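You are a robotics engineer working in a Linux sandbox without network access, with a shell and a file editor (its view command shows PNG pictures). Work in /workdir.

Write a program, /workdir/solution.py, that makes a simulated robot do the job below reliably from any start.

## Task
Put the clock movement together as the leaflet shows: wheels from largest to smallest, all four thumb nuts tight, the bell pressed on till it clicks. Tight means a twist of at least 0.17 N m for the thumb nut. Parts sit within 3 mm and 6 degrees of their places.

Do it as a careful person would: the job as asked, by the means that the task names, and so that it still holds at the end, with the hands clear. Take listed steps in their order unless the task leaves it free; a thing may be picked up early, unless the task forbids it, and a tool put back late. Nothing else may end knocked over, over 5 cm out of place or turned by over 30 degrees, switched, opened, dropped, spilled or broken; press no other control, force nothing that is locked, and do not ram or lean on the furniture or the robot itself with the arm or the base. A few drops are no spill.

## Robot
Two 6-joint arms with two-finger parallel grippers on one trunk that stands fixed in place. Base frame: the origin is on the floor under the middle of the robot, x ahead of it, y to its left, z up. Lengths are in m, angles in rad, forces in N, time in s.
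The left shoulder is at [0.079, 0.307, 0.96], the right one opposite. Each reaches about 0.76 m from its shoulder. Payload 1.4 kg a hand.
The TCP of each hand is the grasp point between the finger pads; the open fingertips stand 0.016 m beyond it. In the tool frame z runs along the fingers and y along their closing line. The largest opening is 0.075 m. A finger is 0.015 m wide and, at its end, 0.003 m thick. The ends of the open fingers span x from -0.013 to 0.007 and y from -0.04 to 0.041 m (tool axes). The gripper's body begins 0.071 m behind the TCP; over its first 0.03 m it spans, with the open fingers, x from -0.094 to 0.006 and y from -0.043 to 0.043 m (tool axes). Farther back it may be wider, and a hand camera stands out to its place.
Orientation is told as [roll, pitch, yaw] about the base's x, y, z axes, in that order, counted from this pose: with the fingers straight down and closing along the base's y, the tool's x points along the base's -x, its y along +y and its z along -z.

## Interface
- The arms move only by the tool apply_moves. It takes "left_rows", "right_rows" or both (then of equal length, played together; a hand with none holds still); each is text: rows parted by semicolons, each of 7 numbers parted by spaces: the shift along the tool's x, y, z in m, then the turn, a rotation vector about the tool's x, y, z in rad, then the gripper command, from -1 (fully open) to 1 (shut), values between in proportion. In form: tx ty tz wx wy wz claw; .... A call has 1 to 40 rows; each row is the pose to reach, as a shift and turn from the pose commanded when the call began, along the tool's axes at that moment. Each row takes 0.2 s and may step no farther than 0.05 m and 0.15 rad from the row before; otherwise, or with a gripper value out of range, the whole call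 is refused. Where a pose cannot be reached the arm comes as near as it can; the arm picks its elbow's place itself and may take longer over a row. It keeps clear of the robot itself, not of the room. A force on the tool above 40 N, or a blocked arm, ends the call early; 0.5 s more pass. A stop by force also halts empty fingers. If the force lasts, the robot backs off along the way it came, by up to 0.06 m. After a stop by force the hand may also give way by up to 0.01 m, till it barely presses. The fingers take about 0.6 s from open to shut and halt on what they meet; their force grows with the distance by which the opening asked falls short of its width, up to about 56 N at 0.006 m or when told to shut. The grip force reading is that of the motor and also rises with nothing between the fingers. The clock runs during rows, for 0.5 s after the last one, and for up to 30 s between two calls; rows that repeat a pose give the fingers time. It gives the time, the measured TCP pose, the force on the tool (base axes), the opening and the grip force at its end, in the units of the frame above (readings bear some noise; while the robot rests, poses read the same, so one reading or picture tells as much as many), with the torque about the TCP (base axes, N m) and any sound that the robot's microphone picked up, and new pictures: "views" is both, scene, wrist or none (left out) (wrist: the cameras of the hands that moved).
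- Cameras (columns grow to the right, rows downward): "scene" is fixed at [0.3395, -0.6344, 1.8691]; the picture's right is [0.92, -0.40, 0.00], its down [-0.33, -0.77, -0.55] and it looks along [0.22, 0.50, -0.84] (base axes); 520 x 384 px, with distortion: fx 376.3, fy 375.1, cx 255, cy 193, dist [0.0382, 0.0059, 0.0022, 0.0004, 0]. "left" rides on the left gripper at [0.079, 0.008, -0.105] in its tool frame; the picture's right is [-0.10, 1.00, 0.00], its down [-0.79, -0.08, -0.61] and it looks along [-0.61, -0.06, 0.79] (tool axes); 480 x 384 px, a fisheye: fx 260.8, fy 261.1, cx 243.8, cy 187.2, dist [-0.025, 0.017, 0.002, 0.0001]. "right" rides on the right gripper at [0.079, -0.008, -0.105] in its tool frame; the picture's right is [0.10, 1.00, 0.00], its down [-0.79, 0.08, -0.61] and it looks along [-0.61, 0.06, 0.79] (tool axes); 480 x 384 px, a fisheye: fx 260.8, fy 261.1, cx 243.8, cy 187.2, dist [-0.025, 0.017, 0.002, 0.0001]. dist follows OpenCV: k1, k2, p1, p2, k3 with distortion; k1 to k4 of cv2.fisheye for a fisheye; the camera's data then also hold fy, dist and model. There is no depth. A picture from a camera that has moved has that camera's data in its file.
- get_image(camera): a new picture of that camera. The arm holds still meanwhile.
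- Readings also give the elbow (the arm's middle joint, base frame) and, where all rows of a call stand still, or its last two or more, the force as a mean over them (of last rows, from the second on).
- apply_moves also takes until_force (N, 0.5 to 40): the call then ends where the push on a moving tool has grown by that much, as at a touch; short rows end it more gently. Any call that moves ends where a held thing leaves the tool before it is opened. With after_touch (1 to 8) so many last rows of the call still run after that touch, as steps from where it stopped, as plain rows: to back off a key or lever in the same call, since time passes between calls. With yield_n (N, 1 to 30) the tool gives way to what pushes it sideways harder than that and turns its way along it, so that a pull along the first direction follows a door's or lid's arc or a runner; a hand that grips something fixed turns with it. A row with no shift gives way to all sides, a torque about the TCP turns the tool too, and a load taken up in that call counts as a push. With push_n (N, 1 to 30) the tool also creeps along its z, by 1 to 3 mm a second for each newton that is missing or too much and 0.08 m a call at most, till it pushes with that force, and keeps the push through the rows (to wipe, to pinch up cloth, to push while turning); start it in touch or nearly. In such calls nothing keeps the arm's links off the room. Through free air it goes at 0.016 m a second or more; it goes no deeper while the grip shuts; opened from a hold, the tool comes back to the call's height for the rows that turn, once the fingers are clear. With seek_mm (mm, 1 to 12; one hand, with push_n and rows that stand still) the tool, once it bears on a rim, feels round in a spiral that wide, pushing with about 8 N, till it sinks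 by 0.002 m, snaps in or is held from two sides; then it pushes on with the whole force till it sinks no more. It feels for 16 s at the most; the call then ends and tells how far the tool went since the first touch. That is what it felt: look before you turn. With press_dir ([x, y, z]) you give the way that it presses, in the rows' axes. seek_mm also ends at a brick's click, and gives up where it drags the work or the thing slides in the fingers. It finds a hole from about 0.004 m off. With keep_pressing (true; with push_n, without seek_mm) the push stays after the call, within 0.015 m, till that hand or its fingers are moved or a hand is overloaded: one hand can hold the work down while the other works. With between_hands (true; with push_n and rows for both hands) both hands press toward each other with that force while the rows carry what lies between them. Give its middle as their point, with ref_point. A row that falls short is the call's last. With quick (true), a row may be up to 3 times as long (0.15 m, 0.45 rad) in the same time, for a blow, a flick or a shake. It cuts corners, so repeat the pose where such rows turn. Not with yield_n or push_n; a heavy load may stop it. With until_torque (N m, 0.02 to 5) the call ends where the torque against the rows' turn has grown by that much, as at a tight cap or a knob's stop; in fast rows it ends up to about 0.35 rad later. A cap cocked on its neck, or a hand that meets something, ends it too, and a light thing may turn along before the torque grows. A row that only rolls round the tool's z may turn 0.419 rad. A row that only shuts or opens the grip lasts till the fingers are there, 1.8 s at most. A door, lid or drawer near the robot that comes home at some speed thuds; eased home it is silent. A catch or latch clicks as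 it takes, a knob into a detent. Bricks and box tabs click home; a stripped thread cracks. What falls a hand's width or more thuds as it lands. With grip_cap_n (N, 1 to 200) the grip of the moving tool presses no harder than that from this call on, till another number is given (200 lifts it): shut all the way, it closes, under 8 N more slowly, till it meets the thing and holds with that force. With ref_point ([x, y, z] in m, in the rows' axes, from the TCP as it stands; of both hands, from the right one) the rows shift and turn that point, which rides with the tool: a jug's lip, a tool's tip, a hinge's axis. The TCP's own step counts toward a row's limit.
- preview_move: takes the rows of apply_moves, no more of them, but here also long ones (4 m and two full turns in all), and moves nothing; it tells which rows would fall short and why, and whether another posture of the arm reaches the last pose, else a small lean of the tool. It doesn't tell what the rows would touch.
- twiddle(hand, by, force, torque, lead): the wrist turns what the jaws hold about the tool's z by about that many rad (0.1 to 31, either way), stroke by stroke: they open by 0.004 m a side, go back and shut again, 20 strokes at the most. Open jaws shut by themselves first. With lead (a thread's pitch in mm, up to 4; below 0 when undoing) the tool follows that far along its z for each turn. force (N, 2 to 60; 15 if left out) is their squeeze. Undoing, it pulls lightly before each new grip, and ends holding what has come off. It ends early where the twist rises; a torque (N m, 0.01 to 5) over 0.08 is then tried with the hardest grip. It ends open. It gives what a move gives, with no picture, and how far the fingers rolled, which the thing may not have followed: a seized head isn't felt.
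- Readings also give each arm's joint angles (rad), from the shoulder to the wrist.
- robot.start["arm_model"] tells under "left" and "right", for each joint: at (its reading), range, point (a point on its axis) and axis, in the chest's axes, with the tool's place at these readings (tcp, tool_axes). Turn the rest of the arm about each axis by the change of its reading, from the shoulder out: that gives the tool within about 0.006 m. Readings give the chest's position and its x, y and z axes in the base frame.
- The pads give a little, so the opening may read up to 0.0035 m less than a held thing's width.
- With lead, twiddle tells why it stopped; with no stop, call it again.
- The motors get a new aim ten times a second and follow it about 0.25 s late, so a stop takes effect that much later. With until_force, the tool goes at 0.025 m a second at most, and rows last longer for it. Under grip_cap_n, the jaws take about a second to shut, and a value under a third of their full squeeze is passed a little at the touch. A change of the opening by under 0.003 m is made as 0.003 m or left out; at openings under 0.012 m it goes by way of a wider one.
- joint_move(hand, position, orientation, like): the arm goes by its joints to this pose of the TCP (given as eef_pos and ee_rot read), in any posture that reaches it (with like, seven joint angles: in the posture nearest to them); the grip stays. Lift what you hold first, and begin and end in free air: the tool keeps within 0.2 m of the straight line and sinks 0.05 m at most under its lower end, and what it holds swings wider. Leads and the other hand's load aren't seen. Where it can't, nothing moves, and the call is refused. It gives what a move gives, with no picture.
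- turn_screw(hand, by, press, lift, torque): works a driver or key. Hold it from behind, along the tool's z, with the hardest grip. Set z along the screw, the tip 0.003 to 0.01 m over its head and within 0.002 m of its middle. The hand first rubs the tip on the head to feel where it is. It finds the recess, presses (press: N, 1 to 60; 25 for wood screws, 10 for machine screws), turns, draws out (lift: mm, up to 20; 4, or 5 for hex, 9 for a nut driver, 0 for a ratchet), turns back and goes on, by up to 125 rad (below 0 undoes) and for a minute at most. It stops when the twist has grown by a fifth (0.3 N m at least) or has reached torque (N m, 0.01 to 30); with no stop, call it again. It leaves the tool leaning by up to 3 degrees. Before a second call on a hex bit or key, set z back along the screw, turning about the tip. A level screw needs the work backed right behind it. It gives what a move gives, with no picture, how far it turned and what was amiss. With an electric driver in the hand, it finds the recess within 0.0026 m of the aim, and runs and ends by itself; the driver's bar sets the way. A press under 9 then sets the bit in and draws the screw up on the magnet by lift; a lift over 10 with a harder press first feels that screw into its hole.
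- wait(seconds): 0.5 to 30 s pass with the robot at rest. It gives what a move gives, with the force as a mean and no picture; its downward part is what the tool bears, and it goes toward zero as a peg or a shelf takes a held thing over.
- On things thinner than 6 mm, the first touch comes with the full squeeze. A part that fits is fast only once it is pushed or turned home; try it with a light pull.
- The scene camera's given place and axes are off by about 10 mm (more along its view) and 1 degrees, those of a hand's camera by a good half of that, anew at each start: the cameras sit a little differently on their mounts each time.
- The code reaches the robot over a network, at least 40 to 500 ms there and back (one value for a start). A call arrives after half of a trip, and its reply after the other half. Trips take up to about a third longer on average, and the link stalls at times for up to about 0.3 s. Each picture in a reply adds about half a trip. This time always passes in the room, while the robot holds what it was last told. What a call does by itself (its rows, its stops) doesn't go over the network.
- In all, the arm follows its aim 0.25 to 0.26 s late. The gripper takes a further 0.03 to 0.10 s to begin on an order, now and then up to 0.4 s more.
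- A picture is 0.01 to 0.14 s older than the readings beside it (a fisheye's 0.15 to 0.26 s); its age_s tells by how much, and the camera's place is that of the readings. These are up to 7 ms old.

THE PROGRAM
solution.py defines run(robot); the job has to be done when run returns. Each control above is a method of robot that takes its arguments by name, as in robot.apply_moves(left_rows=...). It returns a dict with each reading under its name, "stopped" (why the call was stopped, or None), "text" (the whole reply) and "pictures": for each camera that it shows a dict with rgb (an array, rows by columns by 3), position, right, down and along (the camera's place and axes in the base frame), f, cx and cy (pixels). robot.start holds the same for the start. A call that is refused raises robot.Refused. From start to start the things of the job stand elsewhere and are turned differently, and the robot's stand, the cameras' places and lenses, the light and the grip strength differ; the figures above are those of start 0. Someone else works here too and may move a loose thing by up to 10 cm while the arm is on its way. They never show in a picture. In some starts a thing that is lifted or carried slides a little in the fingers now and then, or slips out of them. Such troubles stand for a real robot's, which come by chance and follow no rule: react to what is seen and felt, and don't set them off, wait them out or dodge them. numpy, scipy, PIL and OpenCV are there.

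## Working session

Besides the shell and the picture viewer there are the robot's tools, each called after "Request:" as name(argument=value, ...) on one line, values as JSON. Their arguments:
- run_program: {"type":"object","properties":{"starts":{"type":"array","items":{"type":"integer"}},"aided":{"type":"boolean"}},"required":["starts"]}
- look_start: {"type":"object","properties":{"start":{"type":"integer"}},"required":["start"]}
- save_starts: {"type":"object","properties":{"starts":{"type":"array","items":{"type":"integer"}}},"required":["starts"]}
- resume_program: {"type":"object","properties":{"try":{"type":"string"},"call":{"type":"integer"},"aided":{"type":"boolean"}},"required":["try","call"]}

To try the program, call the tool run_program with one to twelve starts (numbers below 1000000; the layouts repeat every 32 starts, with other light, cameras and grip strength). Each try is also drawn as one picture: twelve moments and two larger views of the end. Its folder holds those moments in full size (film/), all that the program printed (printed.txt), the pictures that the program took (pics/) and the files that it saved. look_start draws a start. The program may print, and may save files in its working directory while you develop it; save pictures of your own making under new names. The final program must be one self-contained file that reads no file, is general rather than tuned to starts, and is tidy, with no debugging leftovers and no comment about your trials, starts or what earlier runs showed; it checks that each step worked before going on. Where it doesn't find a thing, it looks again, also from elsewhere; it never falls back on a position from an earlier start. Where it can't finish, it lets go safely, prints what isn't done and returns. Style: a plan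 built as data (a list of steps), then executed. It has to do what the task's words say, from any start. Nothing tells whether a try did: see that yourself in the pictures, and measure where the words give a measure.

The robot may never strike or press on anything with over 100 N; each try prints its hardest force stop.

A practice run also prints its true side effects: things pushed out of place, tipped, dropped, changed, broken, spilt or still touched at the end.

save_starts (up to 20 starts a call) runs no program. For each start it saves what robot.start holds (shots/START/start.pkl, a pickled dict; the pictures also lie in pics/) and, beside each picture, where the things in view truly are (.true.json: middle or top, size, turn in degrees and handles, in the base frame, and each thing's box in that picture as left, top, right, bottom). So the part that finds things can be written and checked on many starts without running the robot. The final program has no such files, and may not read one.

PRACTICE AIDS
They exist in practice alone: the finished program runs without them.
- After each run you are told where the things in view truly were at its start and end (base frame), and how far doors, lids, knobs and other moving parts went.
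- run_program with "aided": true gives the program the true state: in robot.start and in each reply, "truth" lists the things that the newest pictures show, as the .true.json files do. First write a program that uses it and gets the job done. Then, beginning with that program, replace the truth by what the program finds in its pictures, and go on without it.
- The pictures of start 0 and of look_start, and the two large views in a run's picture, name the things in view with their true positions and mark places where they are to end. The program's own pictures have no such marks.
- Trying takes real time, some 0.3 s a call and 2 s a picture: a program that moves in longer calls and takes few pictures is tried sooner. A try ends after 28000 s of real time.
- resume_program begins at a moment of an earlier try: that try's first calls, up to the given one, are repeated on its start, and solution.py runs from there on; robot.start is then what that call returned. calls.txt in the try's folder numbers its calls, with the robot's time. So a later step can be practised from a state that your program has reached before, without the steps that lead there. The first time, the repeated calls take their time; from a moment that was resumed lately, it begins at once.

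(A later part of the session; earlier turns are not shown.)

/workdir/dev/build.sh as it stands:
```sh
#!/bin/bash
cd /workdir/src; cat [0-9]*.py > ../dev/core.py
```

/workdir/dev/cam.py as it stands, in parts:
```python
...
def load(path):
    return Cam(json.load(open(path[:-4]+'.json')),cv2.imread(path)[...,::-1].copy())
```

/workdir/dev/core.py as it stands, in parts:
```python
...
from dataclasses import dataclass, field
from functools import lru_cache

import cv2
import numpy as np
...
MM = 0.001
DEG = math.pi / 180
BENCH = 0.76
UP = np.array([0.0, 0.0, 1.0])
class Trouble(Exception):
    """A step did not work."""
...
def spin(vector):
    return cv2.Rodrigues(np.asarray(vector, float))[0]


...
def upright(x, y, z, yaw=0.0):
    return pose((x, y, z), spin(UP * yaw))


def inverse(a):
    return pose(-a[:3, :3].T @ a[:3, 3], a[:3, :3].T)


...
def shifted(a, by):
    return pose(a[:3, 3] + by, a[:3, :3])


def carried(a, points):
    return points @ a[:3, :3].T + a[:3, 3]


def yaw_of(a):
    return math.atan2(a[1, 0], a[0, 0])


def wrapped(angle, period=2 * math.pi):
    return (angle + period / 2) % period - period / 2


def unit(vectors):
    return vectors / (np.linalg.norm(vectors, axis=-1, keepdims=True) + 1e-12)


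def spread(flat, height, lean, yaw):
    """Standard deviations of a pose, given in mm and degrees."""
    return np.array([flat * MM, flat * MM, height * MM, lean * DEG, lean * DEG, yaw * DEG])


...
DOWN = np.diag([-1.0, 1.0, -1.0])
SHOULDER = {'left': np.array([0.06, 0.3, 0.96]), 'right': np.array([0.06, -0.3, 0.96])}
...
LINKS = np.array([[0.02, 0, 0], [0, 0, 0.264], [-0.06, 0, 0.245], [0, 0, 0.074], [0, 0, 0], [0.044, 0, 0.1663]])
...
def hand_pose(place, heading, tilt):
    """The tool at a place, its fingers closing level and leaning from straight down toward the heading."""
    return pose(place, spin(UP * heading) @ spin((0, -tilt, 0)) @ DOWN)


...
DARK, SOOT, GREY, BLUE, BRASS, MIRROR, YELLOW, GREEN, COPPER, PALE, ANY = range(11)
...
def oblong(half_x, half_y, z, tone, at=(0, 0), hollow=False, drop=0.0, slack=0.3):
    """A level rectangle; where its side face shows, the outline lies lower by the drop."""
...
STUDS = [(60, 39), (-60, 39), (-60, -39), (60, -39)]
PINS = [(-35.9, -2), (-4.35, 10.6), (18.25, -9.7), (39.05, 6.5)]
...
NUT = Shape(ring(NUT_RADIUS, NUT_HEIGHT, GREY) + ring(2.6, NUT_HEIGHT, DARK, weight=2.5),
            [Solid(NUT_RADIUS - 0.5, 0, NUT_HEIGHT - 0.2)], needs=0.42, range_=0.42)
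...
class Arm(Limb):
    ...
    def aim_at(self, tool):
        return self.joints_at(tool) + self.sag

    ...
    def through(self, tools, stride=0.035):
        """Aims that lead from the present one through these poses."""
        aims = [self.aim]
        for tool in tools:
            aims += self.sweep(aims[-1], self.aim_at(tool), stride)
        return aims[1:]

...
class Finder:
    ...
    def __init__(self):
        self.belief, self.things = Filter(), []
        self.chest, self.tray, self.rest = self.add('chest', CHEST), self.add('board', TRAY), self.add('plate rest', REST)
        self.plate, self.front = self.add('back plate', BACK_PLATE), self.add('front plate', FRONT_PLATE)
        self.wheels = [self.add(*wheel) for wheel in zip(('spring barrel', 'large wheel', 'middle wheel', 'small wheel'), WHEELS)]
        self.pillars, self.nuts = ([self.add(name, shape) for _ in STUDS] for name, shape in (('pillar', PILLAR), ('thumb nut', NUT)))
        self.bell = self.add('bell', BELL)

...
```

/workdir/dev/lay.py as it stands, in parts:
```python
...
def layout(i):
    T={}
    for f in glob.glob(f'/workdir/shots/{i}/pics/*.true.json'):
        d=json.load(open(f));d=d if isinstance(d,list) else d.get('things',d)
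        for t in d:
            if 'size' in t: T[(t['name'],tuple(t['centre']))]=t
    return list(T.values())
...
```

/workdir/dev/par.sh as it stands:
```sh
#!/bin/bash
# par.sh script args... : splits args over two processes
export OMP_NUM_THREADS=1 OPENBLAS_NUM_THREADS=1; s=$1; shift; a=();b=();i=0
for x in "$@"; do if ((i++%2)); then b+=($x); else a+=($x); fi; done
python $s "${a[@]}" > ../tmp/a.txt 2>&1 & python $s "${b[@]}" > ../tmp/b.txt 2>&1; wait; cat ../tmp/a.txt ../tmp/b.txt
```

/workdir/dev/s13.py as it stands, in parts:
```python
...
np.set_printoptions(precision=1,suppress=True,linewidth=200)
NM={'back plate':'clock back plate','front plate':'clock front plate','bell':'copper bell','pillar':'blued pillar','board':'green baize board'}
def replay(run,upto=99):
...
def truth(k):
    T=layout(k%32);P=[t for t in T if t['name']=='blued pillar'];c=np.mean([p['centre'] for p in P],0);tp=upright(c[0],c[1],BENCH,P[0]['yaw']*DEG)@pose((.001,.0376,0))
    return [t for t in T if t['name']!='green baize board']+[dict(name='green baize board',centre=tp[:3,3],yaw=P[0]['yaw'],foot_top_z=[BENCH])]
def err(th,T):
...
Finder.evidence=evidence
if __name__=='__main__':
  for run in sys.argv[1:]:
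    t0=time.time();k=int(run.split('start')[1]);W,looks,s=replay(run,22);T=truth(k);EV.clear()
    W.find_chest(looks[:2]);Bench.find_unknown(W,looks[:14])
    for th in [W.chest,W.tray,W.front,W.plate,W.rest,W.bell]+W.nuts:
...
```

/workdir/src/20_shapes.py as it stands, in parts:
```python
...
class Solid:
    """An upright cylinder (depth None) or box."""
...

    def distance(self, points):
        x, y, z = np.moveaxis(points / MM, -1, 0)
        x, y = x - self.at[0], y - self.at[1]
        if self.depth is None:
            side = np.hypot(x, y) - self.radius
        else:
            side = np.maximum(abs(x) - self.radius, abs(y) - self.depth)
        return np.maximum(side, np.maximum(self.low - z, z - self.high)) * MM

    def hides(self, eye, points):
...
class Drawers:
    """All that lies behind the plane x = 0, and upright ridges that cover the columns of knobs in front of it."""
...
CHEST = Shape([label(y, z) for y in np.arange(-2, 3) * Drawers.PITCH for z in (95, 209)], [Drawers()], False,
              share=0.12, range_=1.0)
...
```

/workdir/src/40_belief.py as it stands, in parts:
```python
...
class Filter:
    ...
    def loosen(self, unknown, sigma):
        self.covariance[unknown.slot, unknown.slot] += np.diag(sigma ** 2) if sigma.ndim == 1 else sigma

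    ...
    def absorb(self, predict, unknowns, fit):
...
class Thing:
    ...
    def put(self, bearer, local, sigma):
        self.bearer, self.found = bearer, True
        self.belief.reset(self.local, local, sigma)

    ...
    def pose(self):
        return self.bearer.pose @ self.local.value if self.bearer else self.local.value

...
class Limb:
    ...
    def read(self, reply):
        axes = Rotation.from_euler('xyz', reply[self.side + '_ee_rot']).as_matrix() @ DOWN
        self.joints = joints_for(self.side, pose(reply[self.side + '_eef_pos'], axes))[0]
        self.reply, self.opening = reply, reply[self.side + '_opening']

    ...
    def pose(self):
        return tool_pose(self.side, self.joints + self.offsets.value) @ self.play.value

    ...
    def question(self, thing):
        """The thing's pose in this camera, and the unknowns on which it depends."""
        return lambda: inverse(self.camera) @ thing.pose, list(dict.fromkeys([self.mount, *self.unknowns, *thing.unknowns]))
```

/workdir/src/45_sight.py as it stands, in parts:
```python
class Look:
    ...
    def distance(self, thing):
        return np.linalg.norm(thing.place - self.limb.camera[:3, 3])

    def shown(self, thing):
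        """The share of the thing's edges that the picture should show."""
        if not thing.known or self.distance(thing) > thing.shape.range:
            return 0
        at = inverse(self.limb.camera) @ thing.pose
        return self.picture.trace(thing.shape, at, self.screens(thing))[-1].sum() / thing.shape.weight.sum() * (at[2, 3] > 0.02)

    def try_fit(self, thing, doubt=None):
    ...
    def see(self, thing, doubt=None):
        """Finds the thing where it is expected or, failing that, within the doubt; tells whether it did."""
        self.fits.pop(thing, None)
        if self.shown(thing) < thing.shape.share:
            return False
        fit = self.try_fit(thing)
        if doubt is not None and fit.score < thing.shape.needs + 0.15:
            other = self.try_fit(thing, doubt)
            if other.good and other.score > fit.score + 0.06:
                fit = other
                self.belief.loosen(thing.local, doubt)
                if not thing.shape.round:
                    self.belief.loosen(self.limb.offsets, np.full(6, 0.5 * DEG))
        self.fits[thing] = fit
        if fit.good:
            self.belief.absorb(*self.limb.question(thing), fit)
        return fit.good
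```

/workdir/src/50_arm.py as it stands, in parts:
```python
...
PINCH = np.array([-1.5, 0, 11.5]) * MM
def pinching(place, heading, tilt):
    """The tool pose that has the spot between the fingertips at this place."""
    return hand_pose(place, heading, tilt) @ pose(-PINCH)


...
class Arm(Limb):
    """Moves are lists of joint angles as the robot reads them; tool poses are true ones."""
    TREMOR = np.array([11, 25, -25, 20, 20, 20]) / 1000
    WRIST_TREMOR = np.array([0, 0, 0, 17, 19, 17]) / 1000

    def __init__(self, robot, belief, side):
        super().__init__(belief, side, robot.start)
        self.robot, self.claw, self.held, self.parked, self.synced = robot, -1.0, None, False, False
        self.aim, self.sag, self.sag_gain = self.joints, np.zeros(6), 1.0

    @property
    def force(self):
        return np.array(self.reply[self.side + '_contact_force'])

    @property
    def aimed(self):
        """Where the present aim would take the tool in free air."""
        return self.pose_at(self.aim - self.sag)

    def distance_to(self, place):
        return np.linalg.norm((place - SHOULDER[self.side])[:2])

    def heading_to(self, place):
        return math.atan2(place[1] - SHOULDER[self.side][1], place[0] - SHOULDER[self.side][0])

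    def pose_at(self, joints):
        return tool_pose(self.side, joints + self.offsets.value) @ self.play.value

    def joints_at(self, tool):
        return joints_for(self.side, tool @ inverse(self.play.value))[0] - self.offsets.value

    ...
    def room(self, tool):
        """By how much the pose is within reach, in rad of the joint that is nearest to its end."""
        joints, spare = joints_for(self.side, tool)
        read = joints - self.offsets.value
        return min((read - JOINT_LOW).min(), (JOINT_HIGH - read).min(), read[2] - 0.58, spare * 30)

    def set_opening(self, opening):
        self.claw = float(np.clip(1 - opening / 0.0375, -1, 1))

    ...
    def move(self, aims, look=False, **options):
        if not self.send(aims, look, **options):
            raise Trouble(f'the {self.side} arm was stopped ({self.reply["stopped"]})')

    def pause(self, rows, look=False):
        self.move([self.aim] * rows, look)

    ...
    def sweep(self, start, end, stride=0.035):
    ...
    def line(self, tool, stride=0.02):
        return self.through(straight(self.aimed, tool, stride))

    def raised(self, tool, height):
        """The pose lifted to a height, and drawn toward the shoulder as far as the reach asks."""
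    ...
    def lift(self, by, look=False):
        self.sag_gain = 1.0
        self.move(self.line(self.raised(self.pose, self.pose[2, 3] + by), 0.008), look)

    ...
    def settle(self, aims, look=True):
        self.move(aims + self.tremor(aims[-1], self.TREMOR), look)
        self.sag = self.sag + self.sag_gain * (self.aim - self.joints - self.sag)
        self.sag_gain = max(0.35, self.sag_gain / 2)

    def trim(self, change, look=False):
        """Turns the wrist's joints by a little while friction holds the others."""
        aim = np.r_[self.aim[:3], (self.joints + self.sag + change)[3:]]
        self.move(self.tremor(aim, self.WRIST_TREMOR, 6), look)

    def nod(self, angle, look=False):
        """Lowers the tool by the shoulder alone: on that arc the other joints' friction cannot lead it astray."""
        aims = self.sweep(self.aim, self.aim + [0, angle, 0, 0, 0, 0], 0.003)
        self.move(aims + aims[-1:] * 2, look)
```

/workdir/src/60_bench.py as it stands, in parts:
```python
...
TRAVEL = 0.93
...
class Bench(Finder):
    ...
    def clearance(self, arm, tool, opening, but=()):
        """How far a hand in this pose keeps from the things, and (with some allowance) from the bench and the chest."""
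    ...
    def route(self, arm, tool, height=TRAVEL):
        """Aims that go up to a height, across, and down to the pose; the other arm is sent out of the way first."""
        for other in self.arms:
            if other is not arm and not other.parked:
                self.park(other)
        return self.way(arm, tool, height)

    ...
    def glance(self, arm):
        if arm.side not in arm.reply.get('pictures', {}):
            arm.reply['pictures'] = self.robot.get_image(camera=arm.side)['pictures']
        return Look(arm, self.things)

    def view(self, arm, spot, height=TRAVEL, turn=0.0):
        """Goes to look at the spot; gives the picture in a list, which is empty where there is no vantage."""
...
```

```bash
cd /workdir/src; python - <<'E'
s=open('45_sight.py').read()
s=s.replace('''            other = self.try_fit(thing, doubt)
            if other.good and other.score > fit.score + 0.06:
                fit = other
                self.belief.loosen(thing.local, doubt)
                if not thing.shape.round:
                    self.belief.loosen(self.limb.offsets, np.full(6, 0.5 * DEG))
''','''            other = self.try_fit(thing, np.hypot(doubt, spread(2, 3, 1.5, 1) * (not thing.shape.round)))
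            if other.good and other.score > fit.score + 0.06:
                fit = other
                self.belief.loosen(thing.local, doubt)
                if not thing.shape.round:
                    self.belief.loosen(self.limb.offsets, np.full(6, 0.5 * DEG))
''')
s=s.rstrip()+'''

    def see_held(self, thing, anew):
        """Finds how the thing sits in the fingers: anew, or where it has plainly slid along their pads or swung between them."""
        closing = thing.local.value[1, :3]
        slide = np.diag(thing.doubt(0.3, 2, 0.3, 2) ** 2)
        for way in np.r_[np.cross(closing, UP) * 0.7 * MM, 0, 0, 0], np.r_[np.cross(UP * thing.pinch, closing), closing] * 3 * DEG:
            slide = slide + np.outer(way, way)
        self.fits[thing], other = self.try_fit(thing), self.try_fit(thing, slide)
        if other.score > 0.35 and (anew or other.score > self.fits[thing].score + 0.1):
            self.fits[thing] = other
            self.belief.loosen(thing.local, slide / 4 if anew else slide)
            self.belief.absorb(*self.limb.question(thing), other)

    def saw(self, thing):
        return thing in self.fits and self.fits[thing].good


'''
open('45_sight.py','w').write(s)

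s=open('50_arm.py').read()
s=s.replace('''        self.aim, self.sag, self.sag_gain = self.joints, np.zeros(6), 1.0
''','''        self.aim, self.sag, self.sag_gain = self.joints, np.zeros(6), 1.0
        self.studied = False
''')
s=s.replace('''    @property
    def aimed(self):''','''    @property
    def twist(self):
        """How hard the held thing resists a clockwise turn about the upright through the pinch."""
        lever = -self.pose[:3, :3] @ PINCH
        return self.reply[self.side + '_ft_torque'][2] + np.cross(lever, self.force)[2]

    @property
    def pinch(self):
        return carried(self.pose, PINCH)

    @property
    def aimed(self):''')
s=s.replace("    WRIST_TREMOR = np.array([0, 0, 0, 17, 19, 17]) / 1000\n","    WRIST_TREMOR = np.array([0, 0, 0, 17, 19, 17]) / 1000\n    STIFFNESS = np.array([75, 78, 70, 10.5, 9, 4.5])\n")
s=s.rstrip()+'''

    def bias(self, force):
        """How far the soft joints' aims have to lie off for the fingertips to push with this force."""
        slopes = [(carried(self.pose_at(self.joints + step), PINCH) - self.pinch) / 1e-4 for step in np.eye(6) * 1e-4]
        return np.array(slopes) @ force / self.STIFFNESS

    def relax(self):
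        self.move(self.sweep(self.aim, self.joints + self.sag, 0.01))

    def shut(self, look=False):
        self.claw = 1.0
        self.pause(5, look)

    def open(self, opening):
        self.set_opening(opening)
        self.pause(3)


'''
open('50_arm.py','w').write(s)
E
cat > 65_stance.py <<'E'
# ---------------------------------------------------------------- choosing how to take a thing

@dataclass(eq=False)
class Fitting:
    """A thing, its seat on the back plate, and how far the pin that it goes over stands above that seat."""
    thing: Thing
    seat: np.ndarray
    top: float


@dataclass
class Stance:
    """The hand's tilt, and its headings where it takes a thing and where it gives it up."""
    cost: float = math.inf
    arm: Arm = None
    tilt: float = 0.0
    take: float = 0.0
    give: float = 0.0


TILTS = np.arange(8, 51, 3) * DEG
TURNS = np.arange(-90, 91, 10) * DEG
WIDER_TO_TAKE, WIDER_TO_LEAVE = 0.02, 0.009
RELAY_COST = 3.0
BENCH_DEPTH = 0.35


def tilt_cost(tilt):
    return 0.15 * tilt / DEG + 0.02 * max(0, tilt / DEG - 25) ** 2


def cheapest(stances):
    return min([Stance(), *stances], key=lambda stance: stance.cost)


class Chooser(Bench):
    def awkwardness(self, arm, thing, place, heading, tilt, wider, rise):
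        """How crowded and how twisted a pinch of the thing at this place is; infinite where it can't be done."""
        tool = pinching(place + UP * thing.pinch, heading, tilt)
        if min(arm.room(tool), arm.room(shifted(tool, UP * rise))) < 0.07:
            return math.inf
        gap = self.clearance(arm, tool, thing.width + wider, [thing]) / MM
        return math.inf if gap < 1 else max(0, 7 - gap) + 1.5 * abs(wrapped(heading - arm.heading_to(place)))

    def giving(self, arm, thing, goal, top, tilt, headings=None):
        headings = arm.heading_to(goal[:3, 3]) + TURNS if headings is None else headings
        return min((self.awkwardness(arm, thing, goal[:3, 3], heading, tilt, WIDER_TO_LEAVE, top + 0.016), heading)
                   for heading in headings)

    def stance(self, arm, thing, start, goal, top, care=1.0):
        """The best way for this arm to carry the thing from one pose to another; the hand's tilt can't change on the way."""
        found = []
        for tilt in TILTS:
            if tilt_cost(tilt) * care > cheapest(found).cost:
                break
            takes = sorted((self.awkwardness(arm, thing, start[:3, 3], heading, tilt, WIDER_TO_TAKE, 0.036), heading)
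                           for heading in arm.heading_to(start[:3, 3]) + TURNS)
            for cost, take in takes[:1] if thing.shape.round else takes:
                if cost < math.inf:
                    bearing, turn = arm.heading_to(goal[:3, 3]), yaw_of(goal) - yaw_of(start)
                    headings = None if thing.shape.round else [bearing + wrapped(take + turn - bearing, math.pi)]
                    more, give = self.giving(arm, thing, goal, top, tilt, headings)
                    found.append(Stance(cost + more + tilt_cost(tilt) * care, arm, tilt, take, give))
        return cheapest(found)

    def free_room(self, points, but):
        """How far these spots on the bench lie from the things, from the chest's knobs and from the bench's front edge."""
        points = points * [1, 1, 0] + UP * (BENCH + 0.005)
        depth = -carried(inverse(self.chest.pose), points)[..., 0]
        gaps = [BENCH_DEPTH - depth, depth - Drawers.KNOB_LENGTH * MM]
        for thing in self.things:
            if thing.known and thing.bearer is None and thing not in (self.chest, *but):
                local = carried(inverse(thing.pose), points) * [1, 1, 0] + UP * 0.002
                gaps.append(thing.shape.distance(local).clip(0) if thing is not self.front else Solid(73, -9, 9, depth=52).distance(local))
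        return np.min(gaps, 0)

    def free_poses(self, thing):
        """Poses in which the thing can be stood on the bench."""
        ys = [other.place[1] for other in self.things if other.known and other is not self.chest]
        yaws = [0.0] if thing.shape.round else np.arange(0, 180, 22.5) * DEG
        poses = [upright(x, y, BENCH, yaw) for x in self.chest.place[0] - np.arange(0.1, BENCH_DEPTH, 0.015)
                 for y in np.arange(min(ys), max(ys), 0.015) for yaw in yaws]
        gaps = self.free_room(np.array([carried(at, thing.shape.points[::3]) for at in poses]), [thing]).min(1)
        return [(at, gap) for at, gap in zip(poses, gaps) if gap > 0.014]

    def relay(self, thing, goal, top):
        """The best way over a stop on the bench, where the thing is taken anew with another tilt or by the other hand."""
        best, free = (math.inf, None, None), self.free_poses(thing)
        for first in self.arms:
            for second in self.arms:
                def promise(option):
                    place = option[0][:3, 3]
                    return (max(first.distance_to(place), first.distance_to(thing.place))
                            + 2 * max(second.distance_to(place), second.distance_to(goal[:3, 3]) - 0.03) - min(option[1], 0.04))

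                for stop, _ in sorted(free, key=promise)[:9:2]:
                    there = self.stance(first, thing, thing.pose, stop, 0, 0.25)
                    if there.cost + RELAY_COST < best[0]:
                        cost = there.cost + RELAY_COST + self.stance(second, thing, stop, goal, top).cost
                        best = min(best, (cost, there, stop), key=lambda option: option[0])
        return best


E
cat > 70_handle.py <<'E'
# ---------------------------------------------------------------- picking up, and putting over a pin

FEELING_ROUND = np.array([(0, 0), (0, 0), (1.8, 0), (-1.8, 0), (0, 1.5), (0, -1.5), (3.5, 0), (-3.5, 0)]) * MM


class Handler(Chooser):
    def look(self, arm, target=None, doubt=None, anew=False):
        """Updates what is known from a picture of this hand: the large things first, for they tell best how the hand stands."""
        look = self.glance(arm)
        for thing in sorted(self.things, key=lambda thing: (thing.shape.round, thing is not target, -look.shown(thing))):
            if thing is arm.held:
                look.see_held(thing, anew)
            elif thing is target and doubt is not None:
                look.see(thing, doubt)
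            elif thing is not self.chest and not isinstance(thing.bearer, Arm):
                look.see(thing, None if thing.shape.round or thing.bearer else thing.doubt(6, 0.1, 0.1, 3))
        return look

    def watch(self, arm, thing, within):
        """Looks, and makes sure that the thing is still there, within so many mm."""
        for doubt in within, 2 * within:
            look = self.look(arm, thing, thing.doubt(doubt, 0.2, 0.1, doubt / 2))
            if look.saw(thing) or thing not in look.fits:
                return
            arm.pause(1, True)
        raise Trouble(f'the {thing.name} is not where it was')

    def study(self, arm):
        """Views of the back plate from three sides tell how this arm's readings are off."""
        for turn in () if arm.studied else (0.6, -0.6, 0):
            if self.view(arm, self.plate.place + UP * 0.04, TRAVEL + 0.02, turn):
                self.look(arm, self.plate)
        arm.studied = True

    def approach(self, arm, thing, tool):
        """Goes to the travelling height over the pose, and looks whether it is safe to go down."""
        aims = self.route(arm, arm.raised(tool, TRAVEL))
        arm.move(aims + aims[-1:] * 2, True)
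        self.watch(arm, thing, 6)

    def straddle(self, arm, thing, spot, heading, tilt, heights):
        """Brings the open fingertips down round a spot of the thing."""
        def tool(up):
            return pinching(carried(thing.pose, spot) + UP * up, heading, tilt)

        self.approach(arm, thing, tool(heights[0]))
        for up in heights:
            arm.settle(arm.line(tool(up)))
            self.watch(arm, thing, 3)
        for _ in range(4):
            arm.settle(arm.line(tool(0)))
            self.watch(arm, thing, 2)
            miss = arm.pinch - carried(thing.pose, spot)
            if np.linalg.norm(miss[:2]) < 1.6 * MM and abs(miss[2]) < 2 * MM:
                return
        if np.linalg.norm(miss) > 4 * MM:
            raise Trouble(f'the fingers did not get round the {thing.name}')

    def pick(self, thing, stance):
        arm = stance.arm
        self.study(arm)
        arm.set_opening(thing.width + WIDER_TO_TAKE)
        self.straddle(arm, thing, UP * thing.pinch, stance.take, stance.tilt, (0.035, 0.016 - thing.pinch / 4))
        arm.shut(True)
        if abs(arm.opening + 0.0015 - thing.width) > 0.003:
            raise Trouble(f'the fingers did not close on the {thing.name} as they should')
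        local = inverse(arm.pose) @ thing.pose
        axis = unit(local[:3, 2] * [1, 0, 1])
        across = unit(local[:3, 0] - axis * (local[:3, 0] @ axis))
        foot = carried(local, UP * thing.pinch) * [1, 0, 1] - axis * thing.pinch
        thing.put(arm, pose(foot, np.c_[across, np.cross(axis, across), axis]), thing.doubt(0.5, 0.5, 0.7, 1))
        arm.held = thing
        self.look(arm, anew=True)
        arm.lift(0.036)
        arm.lift(0.014, True)
        self.check_hold(arm)
        self.look(arm, anew=True)

    @staticmethod
    def check_hold(arm):
        if arm.opening < arm.held.width / 2:
            raise Trouble(f'the {arm.held.name} has slipped out of the fingers')

    @staticmethod
    def holding(arm, goal, heading):
        """The tool pose that has the held thing upright at the goal."""
        local = arm.held.local.value
        tool = hand_pose((0, 0, 0), heading, math.atan2(-local[0, 2], -local[2, 2]))
        tool = pose(axes=spin(np.cross((tool @ local)[:3, 2], UP))) @ tool
        if not arm.held.shape.round:
            tool = upright(0, 0, 0, wrapped(yaw_of(goal) - yaw_of(tool @ local), math.pi)) @ tool
        return shifted(tool, goal[:3, 3] - (tool @ local)[:3, 3])

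    @staticmethod
    def nodded(arm, joints, level):
        """The joint angles after a nod that takes the held thing's foot to this level."""
        for _ in range(3):
            foot = (arm.pose_at(joints) @ arm.held.local.value)[:3, 3]
            joints = joints + np.eye(6)[1] * (foot[2] - level) / (arm.distance_to(foot) - LINKS[0, 0])
        return joints

    def miss(self, arm, joints, goal):
        """By how much a nod from these joint angles would miss the goal: along x and y, and by the turn at the corners."""
        at = arm.pose_at(self.nodded(arm, joints, goal[2, 3])) @ arm.held.local.value
        turn = 0 if arm.held.shape.round else wrapped(yaw_of(at) - yaw_of(goal), math.pi)
        return np.r_[at[:2, 3] - goal[:2, 3], turn * np.hypot(*STUDS[0]) * MM]

    def hover(self, arm, goal, heading, height):
        return arm.pose_at(self.nodded(arm, arm.joints_at(self.holding(arm, goal, heading)), goal[2, 3] + height))

    def take_aim(self, arm, goal, heading):
        """Holds the thing over a goal (a function, as each picture tells more of it) so that a nod will take it there."""
        for _ in range(4):
            arm.settle(arm.line(self.hover(arm, goal(), heading, 0.01)))
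            self.watch(arm, self.plate, 3)
            if np.linalg.norm(self.miss(arm, arm.joints, goal())) < 3 * MM and arm.held.place[2] > goal()[2, 3] + 4 * MM:
                break
        for _ in range(2):
            if np.linalg.norm(self.miss(arm, arm.joints, goal())) < 0.6 * MM:
                break
            for _ in range(4):
                miss = self.miss(arm, arm.joints, goal())
                if np.linalg.norm(miss) < 0.5 * MM:
                    break
                slopes = np.array([self.miss(arm, arm.joints + step, goal()) - miss for step in np.eye(6)[3:] * 1e-3]).T / 1e-3
                damping = np.diag([1e-5, 1e-5, 1e-2 if arm.held.shape.round else 1e-5])
                arm.trim(np.r_[0, 0, 0, -np.linalg.solve(slopes.T @ slopes + damping, slopes.T @ miss).clip(-0.06, 0.06)])
            self.watch(arm, self.plate, 2)

    def sink(self, arm, level, depth):
        """Nods down to a level and on, till the held thing is so deep below it or bears on something."""
        free, still = arm.force[2], 0
        arm.nod(self.nodded(arm, arm.joints, level - MM)[1] - arm.joints[1] + 0.008)
        for _ in range(10):
            height = arm.held.place[2]
            if height < level - depth or still >= 3 or arm.force[2] - free > 6:
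                break
            arm.nod(0.006)
            still = still + 1 if arm.held.place[2] > height - 0.7 * MM else 0

    def off_seat(self, fitting):
        """Where the thing's foot is, counted from its seat."""
        return carried(inverse(self.plate.pose @ fitting.seat), fitting.thing.place)

    def put_over(self, arm, fitting, heading):
        """Gets the held thing's hole over the top of its pin; where it bears on the pin, tries a little to the side."""
        def goal():
            return shifted(self.plate.pose @ fitting.seat, spin(UP * heading) @ [*aside, fitting.top])

        aside = FEELING_ROUND[0]
        self.approach(arm, self.plate, self.hover(arm, goal(), heading, 0.018))
        self.check_hold(arm)
        arm.settle(arm.line(self.hover(arm, goal(), heading, 0.018)))
        self.watch(arm, self.plate, 3)
        for aside in FEELING_ROUND:
            self.take_aim(arm, goal, heading)
            above = arm.aim - np.eye(6)[1] * 0.015
            self.sink(arm, goal()[2, 3], 5 * MM)
            self.look(arm, self.plate)
            off = self.off_seat(fitting)
            if off[2] < fitting.top - 3 * MM and np.linalg.norm(off[:2]) < 5 * MM:
                return
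            arm.move(arm.sweep(arm.aim, above))
        raise Trouble(f'the {fitting.thing.name} did not go over its pin')

    def lower(self, arm, fitting, heading):
        """Slides the held thing down its pin."""
        for beyond in 0.004, 0.008, 0.012, 0.016:
            aims = arm.line(self.holding(arm, shifted(self.plate.pose @ fitting.seat, -UP * beyond), heading), 0.004)
            arm.move(aims + aims[-1:])
            if self.off_seat(fitting)[2] < 1.5 * MM:
                break
        self.look(arm, self.plate)
        if self.off_seat(fitting)[2] > 6 * MM:
            raise Trouble(f'the {fitting.thing.name} is stuck on its pin')

    def hand_over(self, arm, seat):
        """From now on the back plate bears the held thing."""
        thing, arm.held = arm.held, None
        turn = 0 if thing.shape.round else round((yaw_of(thing.pose) - yaw_of(self.plate.pose)) / math.pi) * math.pi
        thing.put(self.plate, seat @ upright(0, 0, 0, turn), thing.doubt(0.5, 1, 0.5, 0.5))
        self.belief.loosen(self.plate.local, spread(0.5, 0, 0, 0.3))

    def withdraw(self, arm, thing):
        arm.relax()
        arm.open(thing.width + WIDER_TO_LEAVE)
        arm.sag = np.zeros(6)
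        arm.lift(0.055, True)

    def set_down(self, arm, goal, heading):
        thing = arm.held
        arm.move(self.route(arm, arm.raised(self.hover(arm, goal, heading, 0.02), TRAVEL)))
        for height in 0.025, 0.01:
            arm.settle(arm.line(self.hover(arm, goal, heading, height)))
            self.look(arm)
        self.sink(arm, BENCH, 0.015)
        arm.held = None
        thing.put(None, upright(*thing.place[:2], BENCH, yaw_of(thing.pose)), thing.doubt(2, 0.3, 0.1, 2))
        self.withdraw(arm, thing)
        self.look(arm, thing, thing.doubt(4, 0.1, 0.1, 3))

    def put_away(self, arm):
        """Stands the held thing on the nearest free spot of the bench."""
        thing, local = arm.held, arm.held.local.value
        for goal, _ in sorted(self.free_poses(thing), key=lambda option: np.linalg.norm(option[0][:2, 3] - thing.place[:2]) - 2 * min(option[1], 0.04))[:200]:
            cost, heading = self.giving(arm, thing, goal, 0, math.atan2(-local[0, 2], -local[2, 2]), self.headings_for(arm, goal))
            if cost < math.inf:
                return self.set_down(arm, goal, heading)
        raise Trouble(f'there is no free spot for the {thing.name}')

    def headings_for(self, arm, goal):
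        """The headings at which the hand may hold its load at the goal; None for all."""
        if arm.held.shape.round:
            return None
        bearing = arm.heading_to(goal[:3, 3])
        return [bearing + wrapped(yaw_of(arm.pose @ pose(axes=DOWN)) + yaw_of(goal) - yaw_of(arm.held.pose) - bearing, math.pi)]

    def fetch(self, fitting):
        """Gets the thing into a hand that can take it to its seat; gives that arm and its heading there."""
        thing, goal = fitting.thing, self.plate.pose @ fitting.seat
        if isinstance(thing.bearer, Arm):
            arm, local = thing.bearer, thing.local.value
            cost, heading = self.giving(arm, thing, goal, fitting.top, math.atan2(-local[0, 2], -local[2, 2]), self.headings_for(arm, goal))
            if cost < math.inf:
                return arm, heading
            self.put_away(arm)

        def direct():
            return cheapest(self.stance(arm, thing, thing.pose, goal, fitting.top) for arm in self.arms)

        stance = direct()
        if stance.cost > 2 * RELAY_COST:
            cost, there, stop = self.relay(thing, goal, fitting.top)
            if cost < stance.cost:
                self.pick(thing, there)
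                self.set_down(there.arm, stop, there.give)
                stance = direct()
        if stance.arm is None:
            raise Trouble(f'no hand can take the {thing.name} to its place')
        self.pick(thing, stance)
        return stance.arm, stance.give


E
```

```text
(no output)
```

```bash
cd /workdir/src; cat > 75_slide.py <<'E'
# ---------------------------------------------------------------- sliding the back plate within reach

STRIDE = 0.014
STUD_PINCH = 0.046
BASE = oblong(84, 62, 0, ANY)[0].points[::2] * MM


def laid_out(states, points):
    """Where these points of the back plate lie for each state (x, y, yaw), as complex numbers."""
    return (states[:, 0] + 1j * states[:, 1])[:, None] + np.exp(1j * states[:, 2:]) * (np.asarray(points)[:, :2] @ [1, 1j])


def reach_cost(distance):
    """About what the tilt costs that a hand needs at this distance from its shoulder."""
    return tilt_cost(np.interp(distance, (0.49, 0.545, 0.585, 0.62, 0.65, 0.9), (8, 20, 30, 40, 50, 150)) * DEG)


class Slider(Handler):
    def strain(self, states, fittings):
        """How hard the work would be with the back plate in each of these states."""
        seats, total = laid_out(states, [fitting.seat[:3, 3] for fitting in fittings]), 0
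        for fitting, seat in zip(fittings, seats.T):
            turned, ways = fitting.thing.shape is NUT, []
            for arm in self.arms:
                there = reach_cost(abs(seat - complex(*SHOULDER[arm.side][:2])) + 0.02 * turned)
                ways.append(there * (1 + turned) + (reach_cost(arm.distance_to(fitting.thing.place)) - there).clip(0, 1.5 * RELAY_COST))
            total = total + np.minimum(*ways)
        return total

    def plan_slide(self, fittings, price):
        """A beam search over short pulls at the studs, behind which the plate trails. The price is that of starting at each stud.
        Gives the first pulls, as long as they are at one stud: that stud and the spots to which it goes."""
        corner = np.array([self.chest.place[0] - 0.5, -0.7, 0])
        grid = np.dstack([*np.meshgrid(np.arange(200), np.arange(460), indexing='ij'), np.zeros((200, 460))]) * 0.003 + corner
        room, studs = self.free_room(grid, [self.plate], 0.01), np.array(STUDS) * MM

        def gaps(states):
            cells = (laid_out(states, BASE) - complex(*corner[:2])) / 0.003
            return room[cells.real.round().astype(int).clip(0, 199), cells.imag.round().astype(int).clip(0, 459)].min(1)

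        states = np.array([[*self.plate.place[:2], yaw_of(self.plate.pose)]])
        best, margin = (self.strain(states, fittings)[0], ()), min(0.008, gaps(states)[0])
        costs, paths = np.zeros(1), [()]
        for _ in range(22):
            parent, stud, veer = (part.ravel() for part in np.meshgrid(range(len(states)), range(4), np.linspace(-1.2, 1.2, 7)))
            spot = laid_out(states, studs)[parent, stud]
            lever = spot - laid_out(states, [(0, 0)])[parent, 0]
            pull = STRIDE * lever / abs(lever) * np.exp(1j * veer)
            turn = (lever.conj() * pull).imag / (0.055 ** 2 + abs(lever) ** 2)
            middle = spot + pull - lever * np.exp(1j * turn)
            last = np.array([path[-1][0] if path else -1 for path in paths])[parent]
            states = np.c_[middle.real, middle.imag, states[parent, 2] + turn]
            costs = costs[parent] + 0.12 + np.where(last < 0, np.array(price)[stud], 2.0 * (last != stud))
            within = np.min([abs(spot + pull - complex(*place[:2])) for place in SHOULDER.values()], 0) < 0.615
            totals = np.where(within & (gaps(states) >= margin), costs + self.strain(states, fittings), math.inf)
            order = np.argsort(totals)[:np.isfinite(totals).sum()]
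            cells = np.c_[states / [0.008, 0.008, 0.12], stud][order].round()
            keep = order[np.sort(np.unique(cells, axis=0, return_index=True)[1])][:600]
            if not len(keep):
                break
            paths = [paths[parent[k]] + ((stud[k], spot[k] + pull[k]),) for k in keep]
            states, costs = states[keep], costs[keep]
            best = min(best, (totals[keep[0]], paths[0]), key=lambda option: option[0])
        self.debug = best
        leg = list(takewhile(lambda pull: pull[0] == best[1][0][0], best[1]))
        return (leg[0][0], [np.array([spot.real, spot.imag, BENCH + STUD_PINCH]) for _, spot in leg]) if leg else (None, [])

    def stud_spot(self, stud):
        return np.array([*np.array(STUDS[stud]) * MM, STUD_PINCH])

    def stud_stance(self, stud):
        """How to pinch a stud low down, so that the plate doesn't tip when it is pulled."""
        spot, found = carried(self.plate.pose, self.stud_spot(stud)), []
        for arm in self.arms:
            for tilt in TILTS[3:]:
                for heading in arm.heading_to(spot) + TURNS[5:-5]:
                    tool = pinching(spot, heading, tilt)
                    if min(arm.room(tool), arm.room(shifted(tool, UP * 0.045))) > 0.07:
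                        gap = self.clearance(arm, tool, 0.022) / MM
                        if gap > 3:
                            cost = tilt_cost(tilt) + max(0, 7 - gap) + 1.5 * abs(heading - arm.heading_to(spot))
                            found.append(Stance(cost, arm, tilt, heading))
        return cheapest(found)

    def pull(self, arm, stance, spots):
        """Pulls the pinched stud from spot to spot; the aim leads by as much as the arm trails. Tells whether all went by."""
        for spot in spots:
            for part in 0.5, 1:
                tool = pinching(spot if part == 1 else (spot + arm.pinch) / 2, stance.take, stance.tilt)
                if arm.room(tool) < 0.05 or self.clearance(arm, tool, 0.022, [self.plate]) < 0.002:
                    return False
                arm.move(arm.through([tool], 0.004) + [arm.aim_at(tool)], part == 1)
                arm.sag = arm.sag + 0.6 * (arm.aim - arm.joints - arm.sag)
            self.follow_pull(arm, stance)
        return True

    def slide_plate(self, fittings):
        """Pulls the back plate by its studs to where both hands work best."""
        for _ in range(6):
            stances = [self.stud_stance(stud) for stud in range(4)]
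            stud, spots = self.plan_slide(fittings, [2.5 + 0.2 * stance.cost for stance in stances])
            if not spots:
                return
E
python - <<'E'
s=open('65_stance.py').read()
s=s.replace("0.02 * max(0, tilt / DEG - 25) ** 2","0.02 * np.maximum(0, tilt / DEG - 25) ** 2")
s=s.replace("def free_room(self, points, but):","def free_room(self, points, but, overhang=0.0):")
s=s.replace("gaps = [BENCH_DEPTH - depth,","gaps = [BENCH_DEPTH + overhang - depth,")
open('65_stance.py','w').write(s)
s=open('10_math.py').read()
s=s.replace("from functools import lru_cache\n","from functools import lru_cache\nfrom itertools import takewhile\n")
open('10_math.py','w').write(s)
E
cd ../dev; ./build.sh; cat > mock.py <<'E'
import pickle,sys,time
from core import *
from lay import layout
from s13 import truth,NM
np.set_printoptions(precision=2,suppress=True,linewidth=200)
class R: start=pickle.load(open('../shots/0/start.pkl','rb'))
def rests():
    out={}
    for k in range(32):
        T=layout(k);r=[t for t in T if t['name']=='plate rest'];F=[t for t in T if t['name']=='clock front plate'][0]
        out[k]=(r[0]['centre'][:2],r[0]['yaw']) if r else (F['centre'][:2],90) if F['foot_top_z'][0]>.765 else None
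    return out
RESTS=rests()
def world(k,cls):
    W=cls(R);T=truth(k);used=[]
    for th in W.things:
        if th in (W.chest,W.rest) or th.bearer: continue
        t=[t for t in T if t['name']==NM.get(th.name,th.name) and id(t) not in used][0];used.append(id(t))
        th.put(None,upright(*t['centre'][:2],t['foot_top_z'][0] if th is W.front else BENCH,t['yaw']*DEG),spread(1,1,1,1))
    if RESTS[k]: W.rest.put(None,upright(*RESTS[k][0],BENCH,RESTS[k][1]*DEG),spread(1,1,1,1))
    X=RESTS[k][0][0]+.247 if RESTS[k] else max(t.place[0] for t in W.things if t.known)+.11
    W.chest.put(None,upright(X,0,BENCH),spread(1,1,1,1));return W
def fittings(W):
    seat=lambda at,z:pose(np.array([*at,z])*MM)
    return ([Fitting(t,seat(a,31),.0335) for t,a in zip(W.wheels,PINS)]+[Fitting(t,seat(a,31),.056) for t,a in zip(W.pillars,STUDS)]+[Fitting(W.front,seat((0,0),73),.0145)]
      +[Fitting(t,seat(a,82),.005) for t,a in zip(W.nuts,STUDS)]+[Fitting(W.bell,seat((0,0),85),.01)])
def final(W,path):
    P=W.plate.pose
    for stud,spot in path:
        s=complex(*carried(P,np.array([*STUDS[stud],0])*MM)[:2]);l=s-complex(*P[:2,3]);t=(l.conjugate()*(spot-s)).imag/(.055**2+abs(l)**2);m=spot-l*np.exp(1j*t);P=upright(m.real,m.imag,BENCH,yaw_of(P)+t)
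    return P
if __name__=='__main__':
  for k in map(int,sys.argv[1:]):
    t0=time.time();W=world(k,Slider);F=fittings(W);st=[W.stud_stance(s) for s in range(4)];W.plan_slide(F,[2.5+.2*s.cost for s in st]);c,path=W.debug
    s0=W.strain(np.array([[*W.plate.place[:2],yaw_of(W.plate.pose)]]),F)[0];P=final(W,path)
    d=lambda P:' '.join('/'.join('%.0f'%(100*a.distance_to(carried(P,np.array([*s,0])*MM))) for a in W.arms) for s in STUDS)
    print(k,'X%.2f'%W.chest.place[0],'%.0f->%.0f'%(s0,c),''.join(str(p[0]) for p in path),W.plate.place[:2],P[:2,3],'%.0f'%(wrapped(yaw_of(P)-yaw_of(W.plate.pose))/DEG),d(P),'t%.1f'%(time.time()-t0),flush=True)
E
./par.sh mock.py $(seq 0 31) | sort -n
```

```text
0 X0.73 68->64 33332222 [ 0.48 -0.11] [ 0.45 -0.1 ] 7 62/45 54/50 48/44 57/38 t1.6
1 X0.62 26->26  [0.38 0.03] [0.38 0.03] 0 49/44 41/52 35/48 43/38 t2.0
2 X0.69 98->42 0000000000000000000000 [ 0.6  -0.28] [ 0.39 -0.1 ] 29 45/38 56/33 59/41 49/45 t1.3
3 X0.77 65->54 333333 [0.52 0.1 ] [0.48 0.06] 1 55/55 50/62 42/57 49/48 t1.6
4 X0.63 56->32 11111111111112222 [ 0.51 -0.12] [ 0.37 -0.09] -81 51/45 43/36 49/31 57/40 t1.6
5 X0.60 79->29 222222222222222 [ 0.53 -0.09] [ 0.36 -0.01] 35 49/45 38/47 37/39 49/38 t1.7
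6 X0.64 27->27  [0.37 0.02] [0.37 0.02] 0 48/42 42/51 35/47 43/37 t1.9
7 X0.69 76->42 222222222222 [ 0.54 -0.12] [ 0.42 -0.08] -53 60/45 49/47 46/40 57/37 t1.5
8 X0.69 50->43 0000000 [0.47 0.03] [0.42 0.01] -31 45/40 54/50 49/55 39/46 t1.7
9 X0.71 177->44 11111111111111111111 [0.59 0.08] [0.41 0.  ] 70 39/47 47/39 52/46 45/53 t1.2
10 X0.79 175->70 33300002222222 [0.57 0.01] [0.5  0.02] 77 59/54 53/62 46/56 52/48 t1.3
11 X0.69 49->37 222111 [ 0.49 -0.04] [ 0.42 -0.04] 2 52/51 43/42 48/37 57/47 t1.6
12 X0.58 36->29 11111111111 [0.41 0.09] [0.31 0.04] -13 30/47 37/35 43/39 37/49 t1.8
13 X0.69 36->36  [ 0.42 -0.02] [ 0.42 -0.02] 0 55/46 48/53 42/48 49/39 t1.9
14 X0.73 54->48 22222 [ 0.48 -0.07] [ 0.45 -0.03] 1 58/48 50/54 44/48 52/41 t1.7
15 X0.71 53->36 111111111111 [0.49 0.07] [ 0.42 -0.02] -60 41/48 49/39 55/46 48/53 t1.6
16 X0.70 50->39 11111 [ 0.48 -0.12] [ 0.43 -0.08] -18 55/50 46/40 52/36 60/47 t1.6
17 X0.66 71->36 0000000000000000 [ 0.5  -0.08] [ 0.38 -0.02] -85 38/44 48/36 52/43 44/50 t1.6
18 X0.67 80->37 333333333333111111 [0.53 0.03] [0.42 0.04] -91 38/45 50/46 51/54 39/53 t1.5
19 X0.64 37->32 222222 [ 0.42 -0.1 ] [ 0.37 -0.07] 20 56/42 44/44 42/36 54/34 t1.7
20 X0.75 535->54 33333333333333222222 [ 0.64 -0.  ] [0.45 0.02] 77 55/50 48/57 41/51 49/43 t1.0
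21 X0.70 50->41 222222221111111 [0.46 0.09] [ 0.42 -0.03] 86 43/47 50/38 56/44 49/52 t1.7
22 X0.74 47->43 333333333 [0.47 0.07] [0.45 0.02] -5 55/50 48/57 41/52 49/44 t1.5
23 X0.64 27->27  [ 0.39 -0.01] [ 0.39 -0.01] 0 51/42 45/51 38/47 46/37 t1.9
24 X0.64 35->27 000000000 [ 0.45 -0.01] [ 0.37 -0.05] 45 46/33 54/42 49/47 40/38 t1.8
25 X0.62 34->32 2222222 [0.43 0.11] [0.36 0.08] -13 41/55 30/49 34/42 44/49 t1.7
26 X0.64 26->26  [ 0.36 -0.07] [ 0.36 -0.07] 0 55/38 46/45 41/39 50/31 t1.8
27 X0.66 240->33 222222222222222222222 [ 0.61 -0.06] [ 0.36 -0.01] 53 49/47 37/46 38/38 50/40 t1.2
28 X0.74 361->56 3333333333333333 [0.62 0.01] [0.48 0.05] 6 46/47 56/57 52/61 41/53 t1.1
29 X0.68 179->30 3333333333333333333333 [0.61 0.11] [ 0.37 -0.04] -21 53/38 48/48 40/44 47/33 t1.2
30 X0.71 215->39 111111111111111111111 [0.61 0.04] [ 0.42 -0.03] 11 42/47 50/38 55/44 49/52 t1.2
31 X0.67 33->32 111 [ 0.43 -0.06] [ 0.4  -0.04] -12 50/50 41/41 47/36 55/46 t1.8
```

```bash
cd /workdir/src; python - <<'E'
s=open('20_shapes.py').read()
s=s.replace('''    def distance(self, points):
        x, y, z = np.moveaxis(points / MM, -1, 0)
        x, y = x - self.at[0], y - self.at[1]
        if self.depth is None:
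            side = np.hypot(x, y) - self.radius
        else:
            side = np.maximum(abs(x) - self.radius, abs(y) - self.depth)
        return np.maximum(side, np.maximum(self.low - z, z - self.high)) * MM
''','''    def beside(self, points):
        x, y = points[..., 0] / MM - self.at[0], points[..., 1] / MM - self.at[1]
        return (np.hypot(x, y) - self.radius if self.depth is None else np.maximum(abs(x) - self.radius, abs(y) - self.depth)) * MM

    def distance(self, points):
        return np.maximum(self.beside(points), np.maximum(self.low * MM - points[..., 2], points[..., 2] - self.high * MM))
''')
open('20_shapes.py','w').write(s)
s=open('65_stance.py').read()
a=s.index("        points = points * [1, 1, 0] + UP * (BENCH + 0.005)");b=s.index("    def free_poses")
s=s[:a]+'''        depth = -carried(inverse(self.chest.pose), points)[..., 0]
        gaps = [BENCH_DEPTH + overhang - depth, depth - Drawers.KNOB_LENGTH * MM]
        for thing in self.things:
            if thing.known and thing.bearer is None and thing not in (self.chest, *but):
                local = carried(inverse(upright(*thing.place, yaw_of(thing.pose))), points)
                gaps += [solid.beside(local) for solid in thing.shape.solids]
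        return np.min(gaps, 0)

'''+s[b:]
open('65_stance.py','w').write(s)
s=open('75_slide.py').read()
s=s.replace("clip(0, 459)].min(1)","clip(0, 459)]").replace("min(0.008, gaps(states)[0])","np.minimum(0.008, gaps(states)[0] - 0.002)").replace("(gaps(states) >= margin)","(gaps(states) >= margin).all(1)")
open('75_slide.py','w').write(s)
E
cd ../dev; ./build.sh; cat > s21.py <<'E'
import pickle,sys
from core import *
class Pin(Picture):
    def pixels(s,p):
        u=p[...,:2]/p[...,2:];r=(u**2).sum(-1,keepdims=True);return u*(1+s.bend[0]*r+s.bend[1]*r*r)*s.focal+s.centre
out={}
for k in range(32):
    d=pickle.load(open(f'../shots/{k}/start.pkl','rb'))['pictures']['scene'];P=Pin(d);l,_,r=np.linalg.svd(np.array([d['right'],d['down'],d['along']]).T);C=pose(d['position'],l@r);best=[]
    for x in np.arange(.55,.86,.03):
        for y in (-.15,-.09,-.03):
            f=P.fit(CHEST,inverse(C)@upright(x,y,BENCH),np.diag(np.array([.012,.02,.004,.003,.003,.01])**2));best.append((f.score*min(1,f.shown*2),(C@f.pose)[0,3]))
    out[k]=max(best)[1];print(k,'%.2f:%.3f'%max(best),end=' | ')
pickle.dump(out,open('../tmp/chest.pkl','wb'))
E
python s21.py; echo; ./par.sh s13.py 2>/dev/null; sed -i 's/W.find_chest(looks\[:2\]);Bench.find_unknown(W,looks\[:14\])/W.find_chest(looks[:2]);W.take_stock(looks[:14])/' s13.py; ./par.sh s13.py $(cd ../runs; ls -d 018*)
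```

```text
0 0.89:0.751 | 1 0.90:0.624 | 2 0.90:0.673 | 3 0.90:0.724 | 4 0.72:0.601 | 5 0.88:0.620 | 6 0.91:0.632 | 7 0.89:0.691 | 8 0.88:0.716 | 9 0.85:0.745 | 10 0.77:0.785 | 11 0.95:0.638 | 12 0.63:0.557 | 13 0.92:0.680 | 14 0.90:0.729 | 15 0.88:0.679 | 16 0.88:0.695 | 17 0.76:0.667 | 18 0.88:0.621 | 19 0.90:0.626 | 20 0.87:0.722 | 21 0.92:0.687 | 22 0.91:0.698 | 23 0.81:0.607 | 24 0.68:0.645 | 25 0.70:0.655 | 26 0.59:0.628 | 27 0.88:0.687 | 28 0.86:0.754 | 29 0.93:0.671 | 30 0.87:0.666 | 31 0.74:0.628 | 
32 TT chest 0.727 [80|76] board 9/-1°/z1 [89|-17] front 10/0°/z-0 [56|-18] back  11/0°/z0 [77|-28] plate 12/-0°/z0 [109|7] bell 13 [107|0] n 12 [130|-17] n 10 [118|-17] n 11 [66|-20] n 15 [49|-19] pegs 9 8 9 9 9 9 9 9 t45
35 TT chest 0.728 [67|51] board 5/-1°/z-1 [85|-9] front 10/0°/z-1 [34|-17] back  8/-1°/z-1 [67|-19] plate ?0.48,-0.11 [97|-19] bell 9 [76|0] n 9 [127|-10] n 9 [123|23] n 9 [118|-10] n 10 [50|-10] pegs 4 4 6 6 4 5 5 5 t42
51 TT chest 0.641 [88|45] board 14/2°/z0 [86|-20] front 17/2°/z-0 [65|-19] back  10/1°/z-0 [75|-16] plate 13/2°/z1 [130|-24] bell 21 [110|0] n 10 [135|-15] n 18 [126|-15] n 17 [91|-14] n 16 [90|-4] pegs 15 17 15 13 16 14 13 11 t43
34 TT chest 0.679 [84|73] board 7/-1°/z1 [84|-18] front 10/-1°/z0 [61|-9] back  13/-1°/z-1 [56|-21] plate 11/-1°/z1 [115|-32] bell 13 [67|0] n 14 [132|-16] n 12 [127|-16] n 14 [124|-16] n 17 [40|-16] pegs 8 7 8 9 6 6 7 7 t43
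42 TT chest 0.783 [79|27] board 5/0°/z0 [97|-100] front 6/0°/z5 [53|-17] back  5/0°/z-1 [82|-100] plate 4/0°/z1 [107|-17] bell 3 [89|0] n 4 [136|-15] n 4 [131|-13] n 3 [119|-14] n 7 [44|-14] pegs 5 5 4 4 6 5 5 5 t43
52 TT chest 0.722 [74|37] board 16/-1°/z0 [77|-20] front 22/-2°/z1 [55|-20] back  22/-2°/z-1 [64|-17] plate ?0.49,-0.21 [102|-13] bell 24 [105|0] n 25 [125|-19] n WRONG0.45,-0.42 [82|-17] n WRONG0.62,-0.42 [71|-14] n 25 [39|-14] pegs 16 16 17 18 14 14 14 16 t43
```

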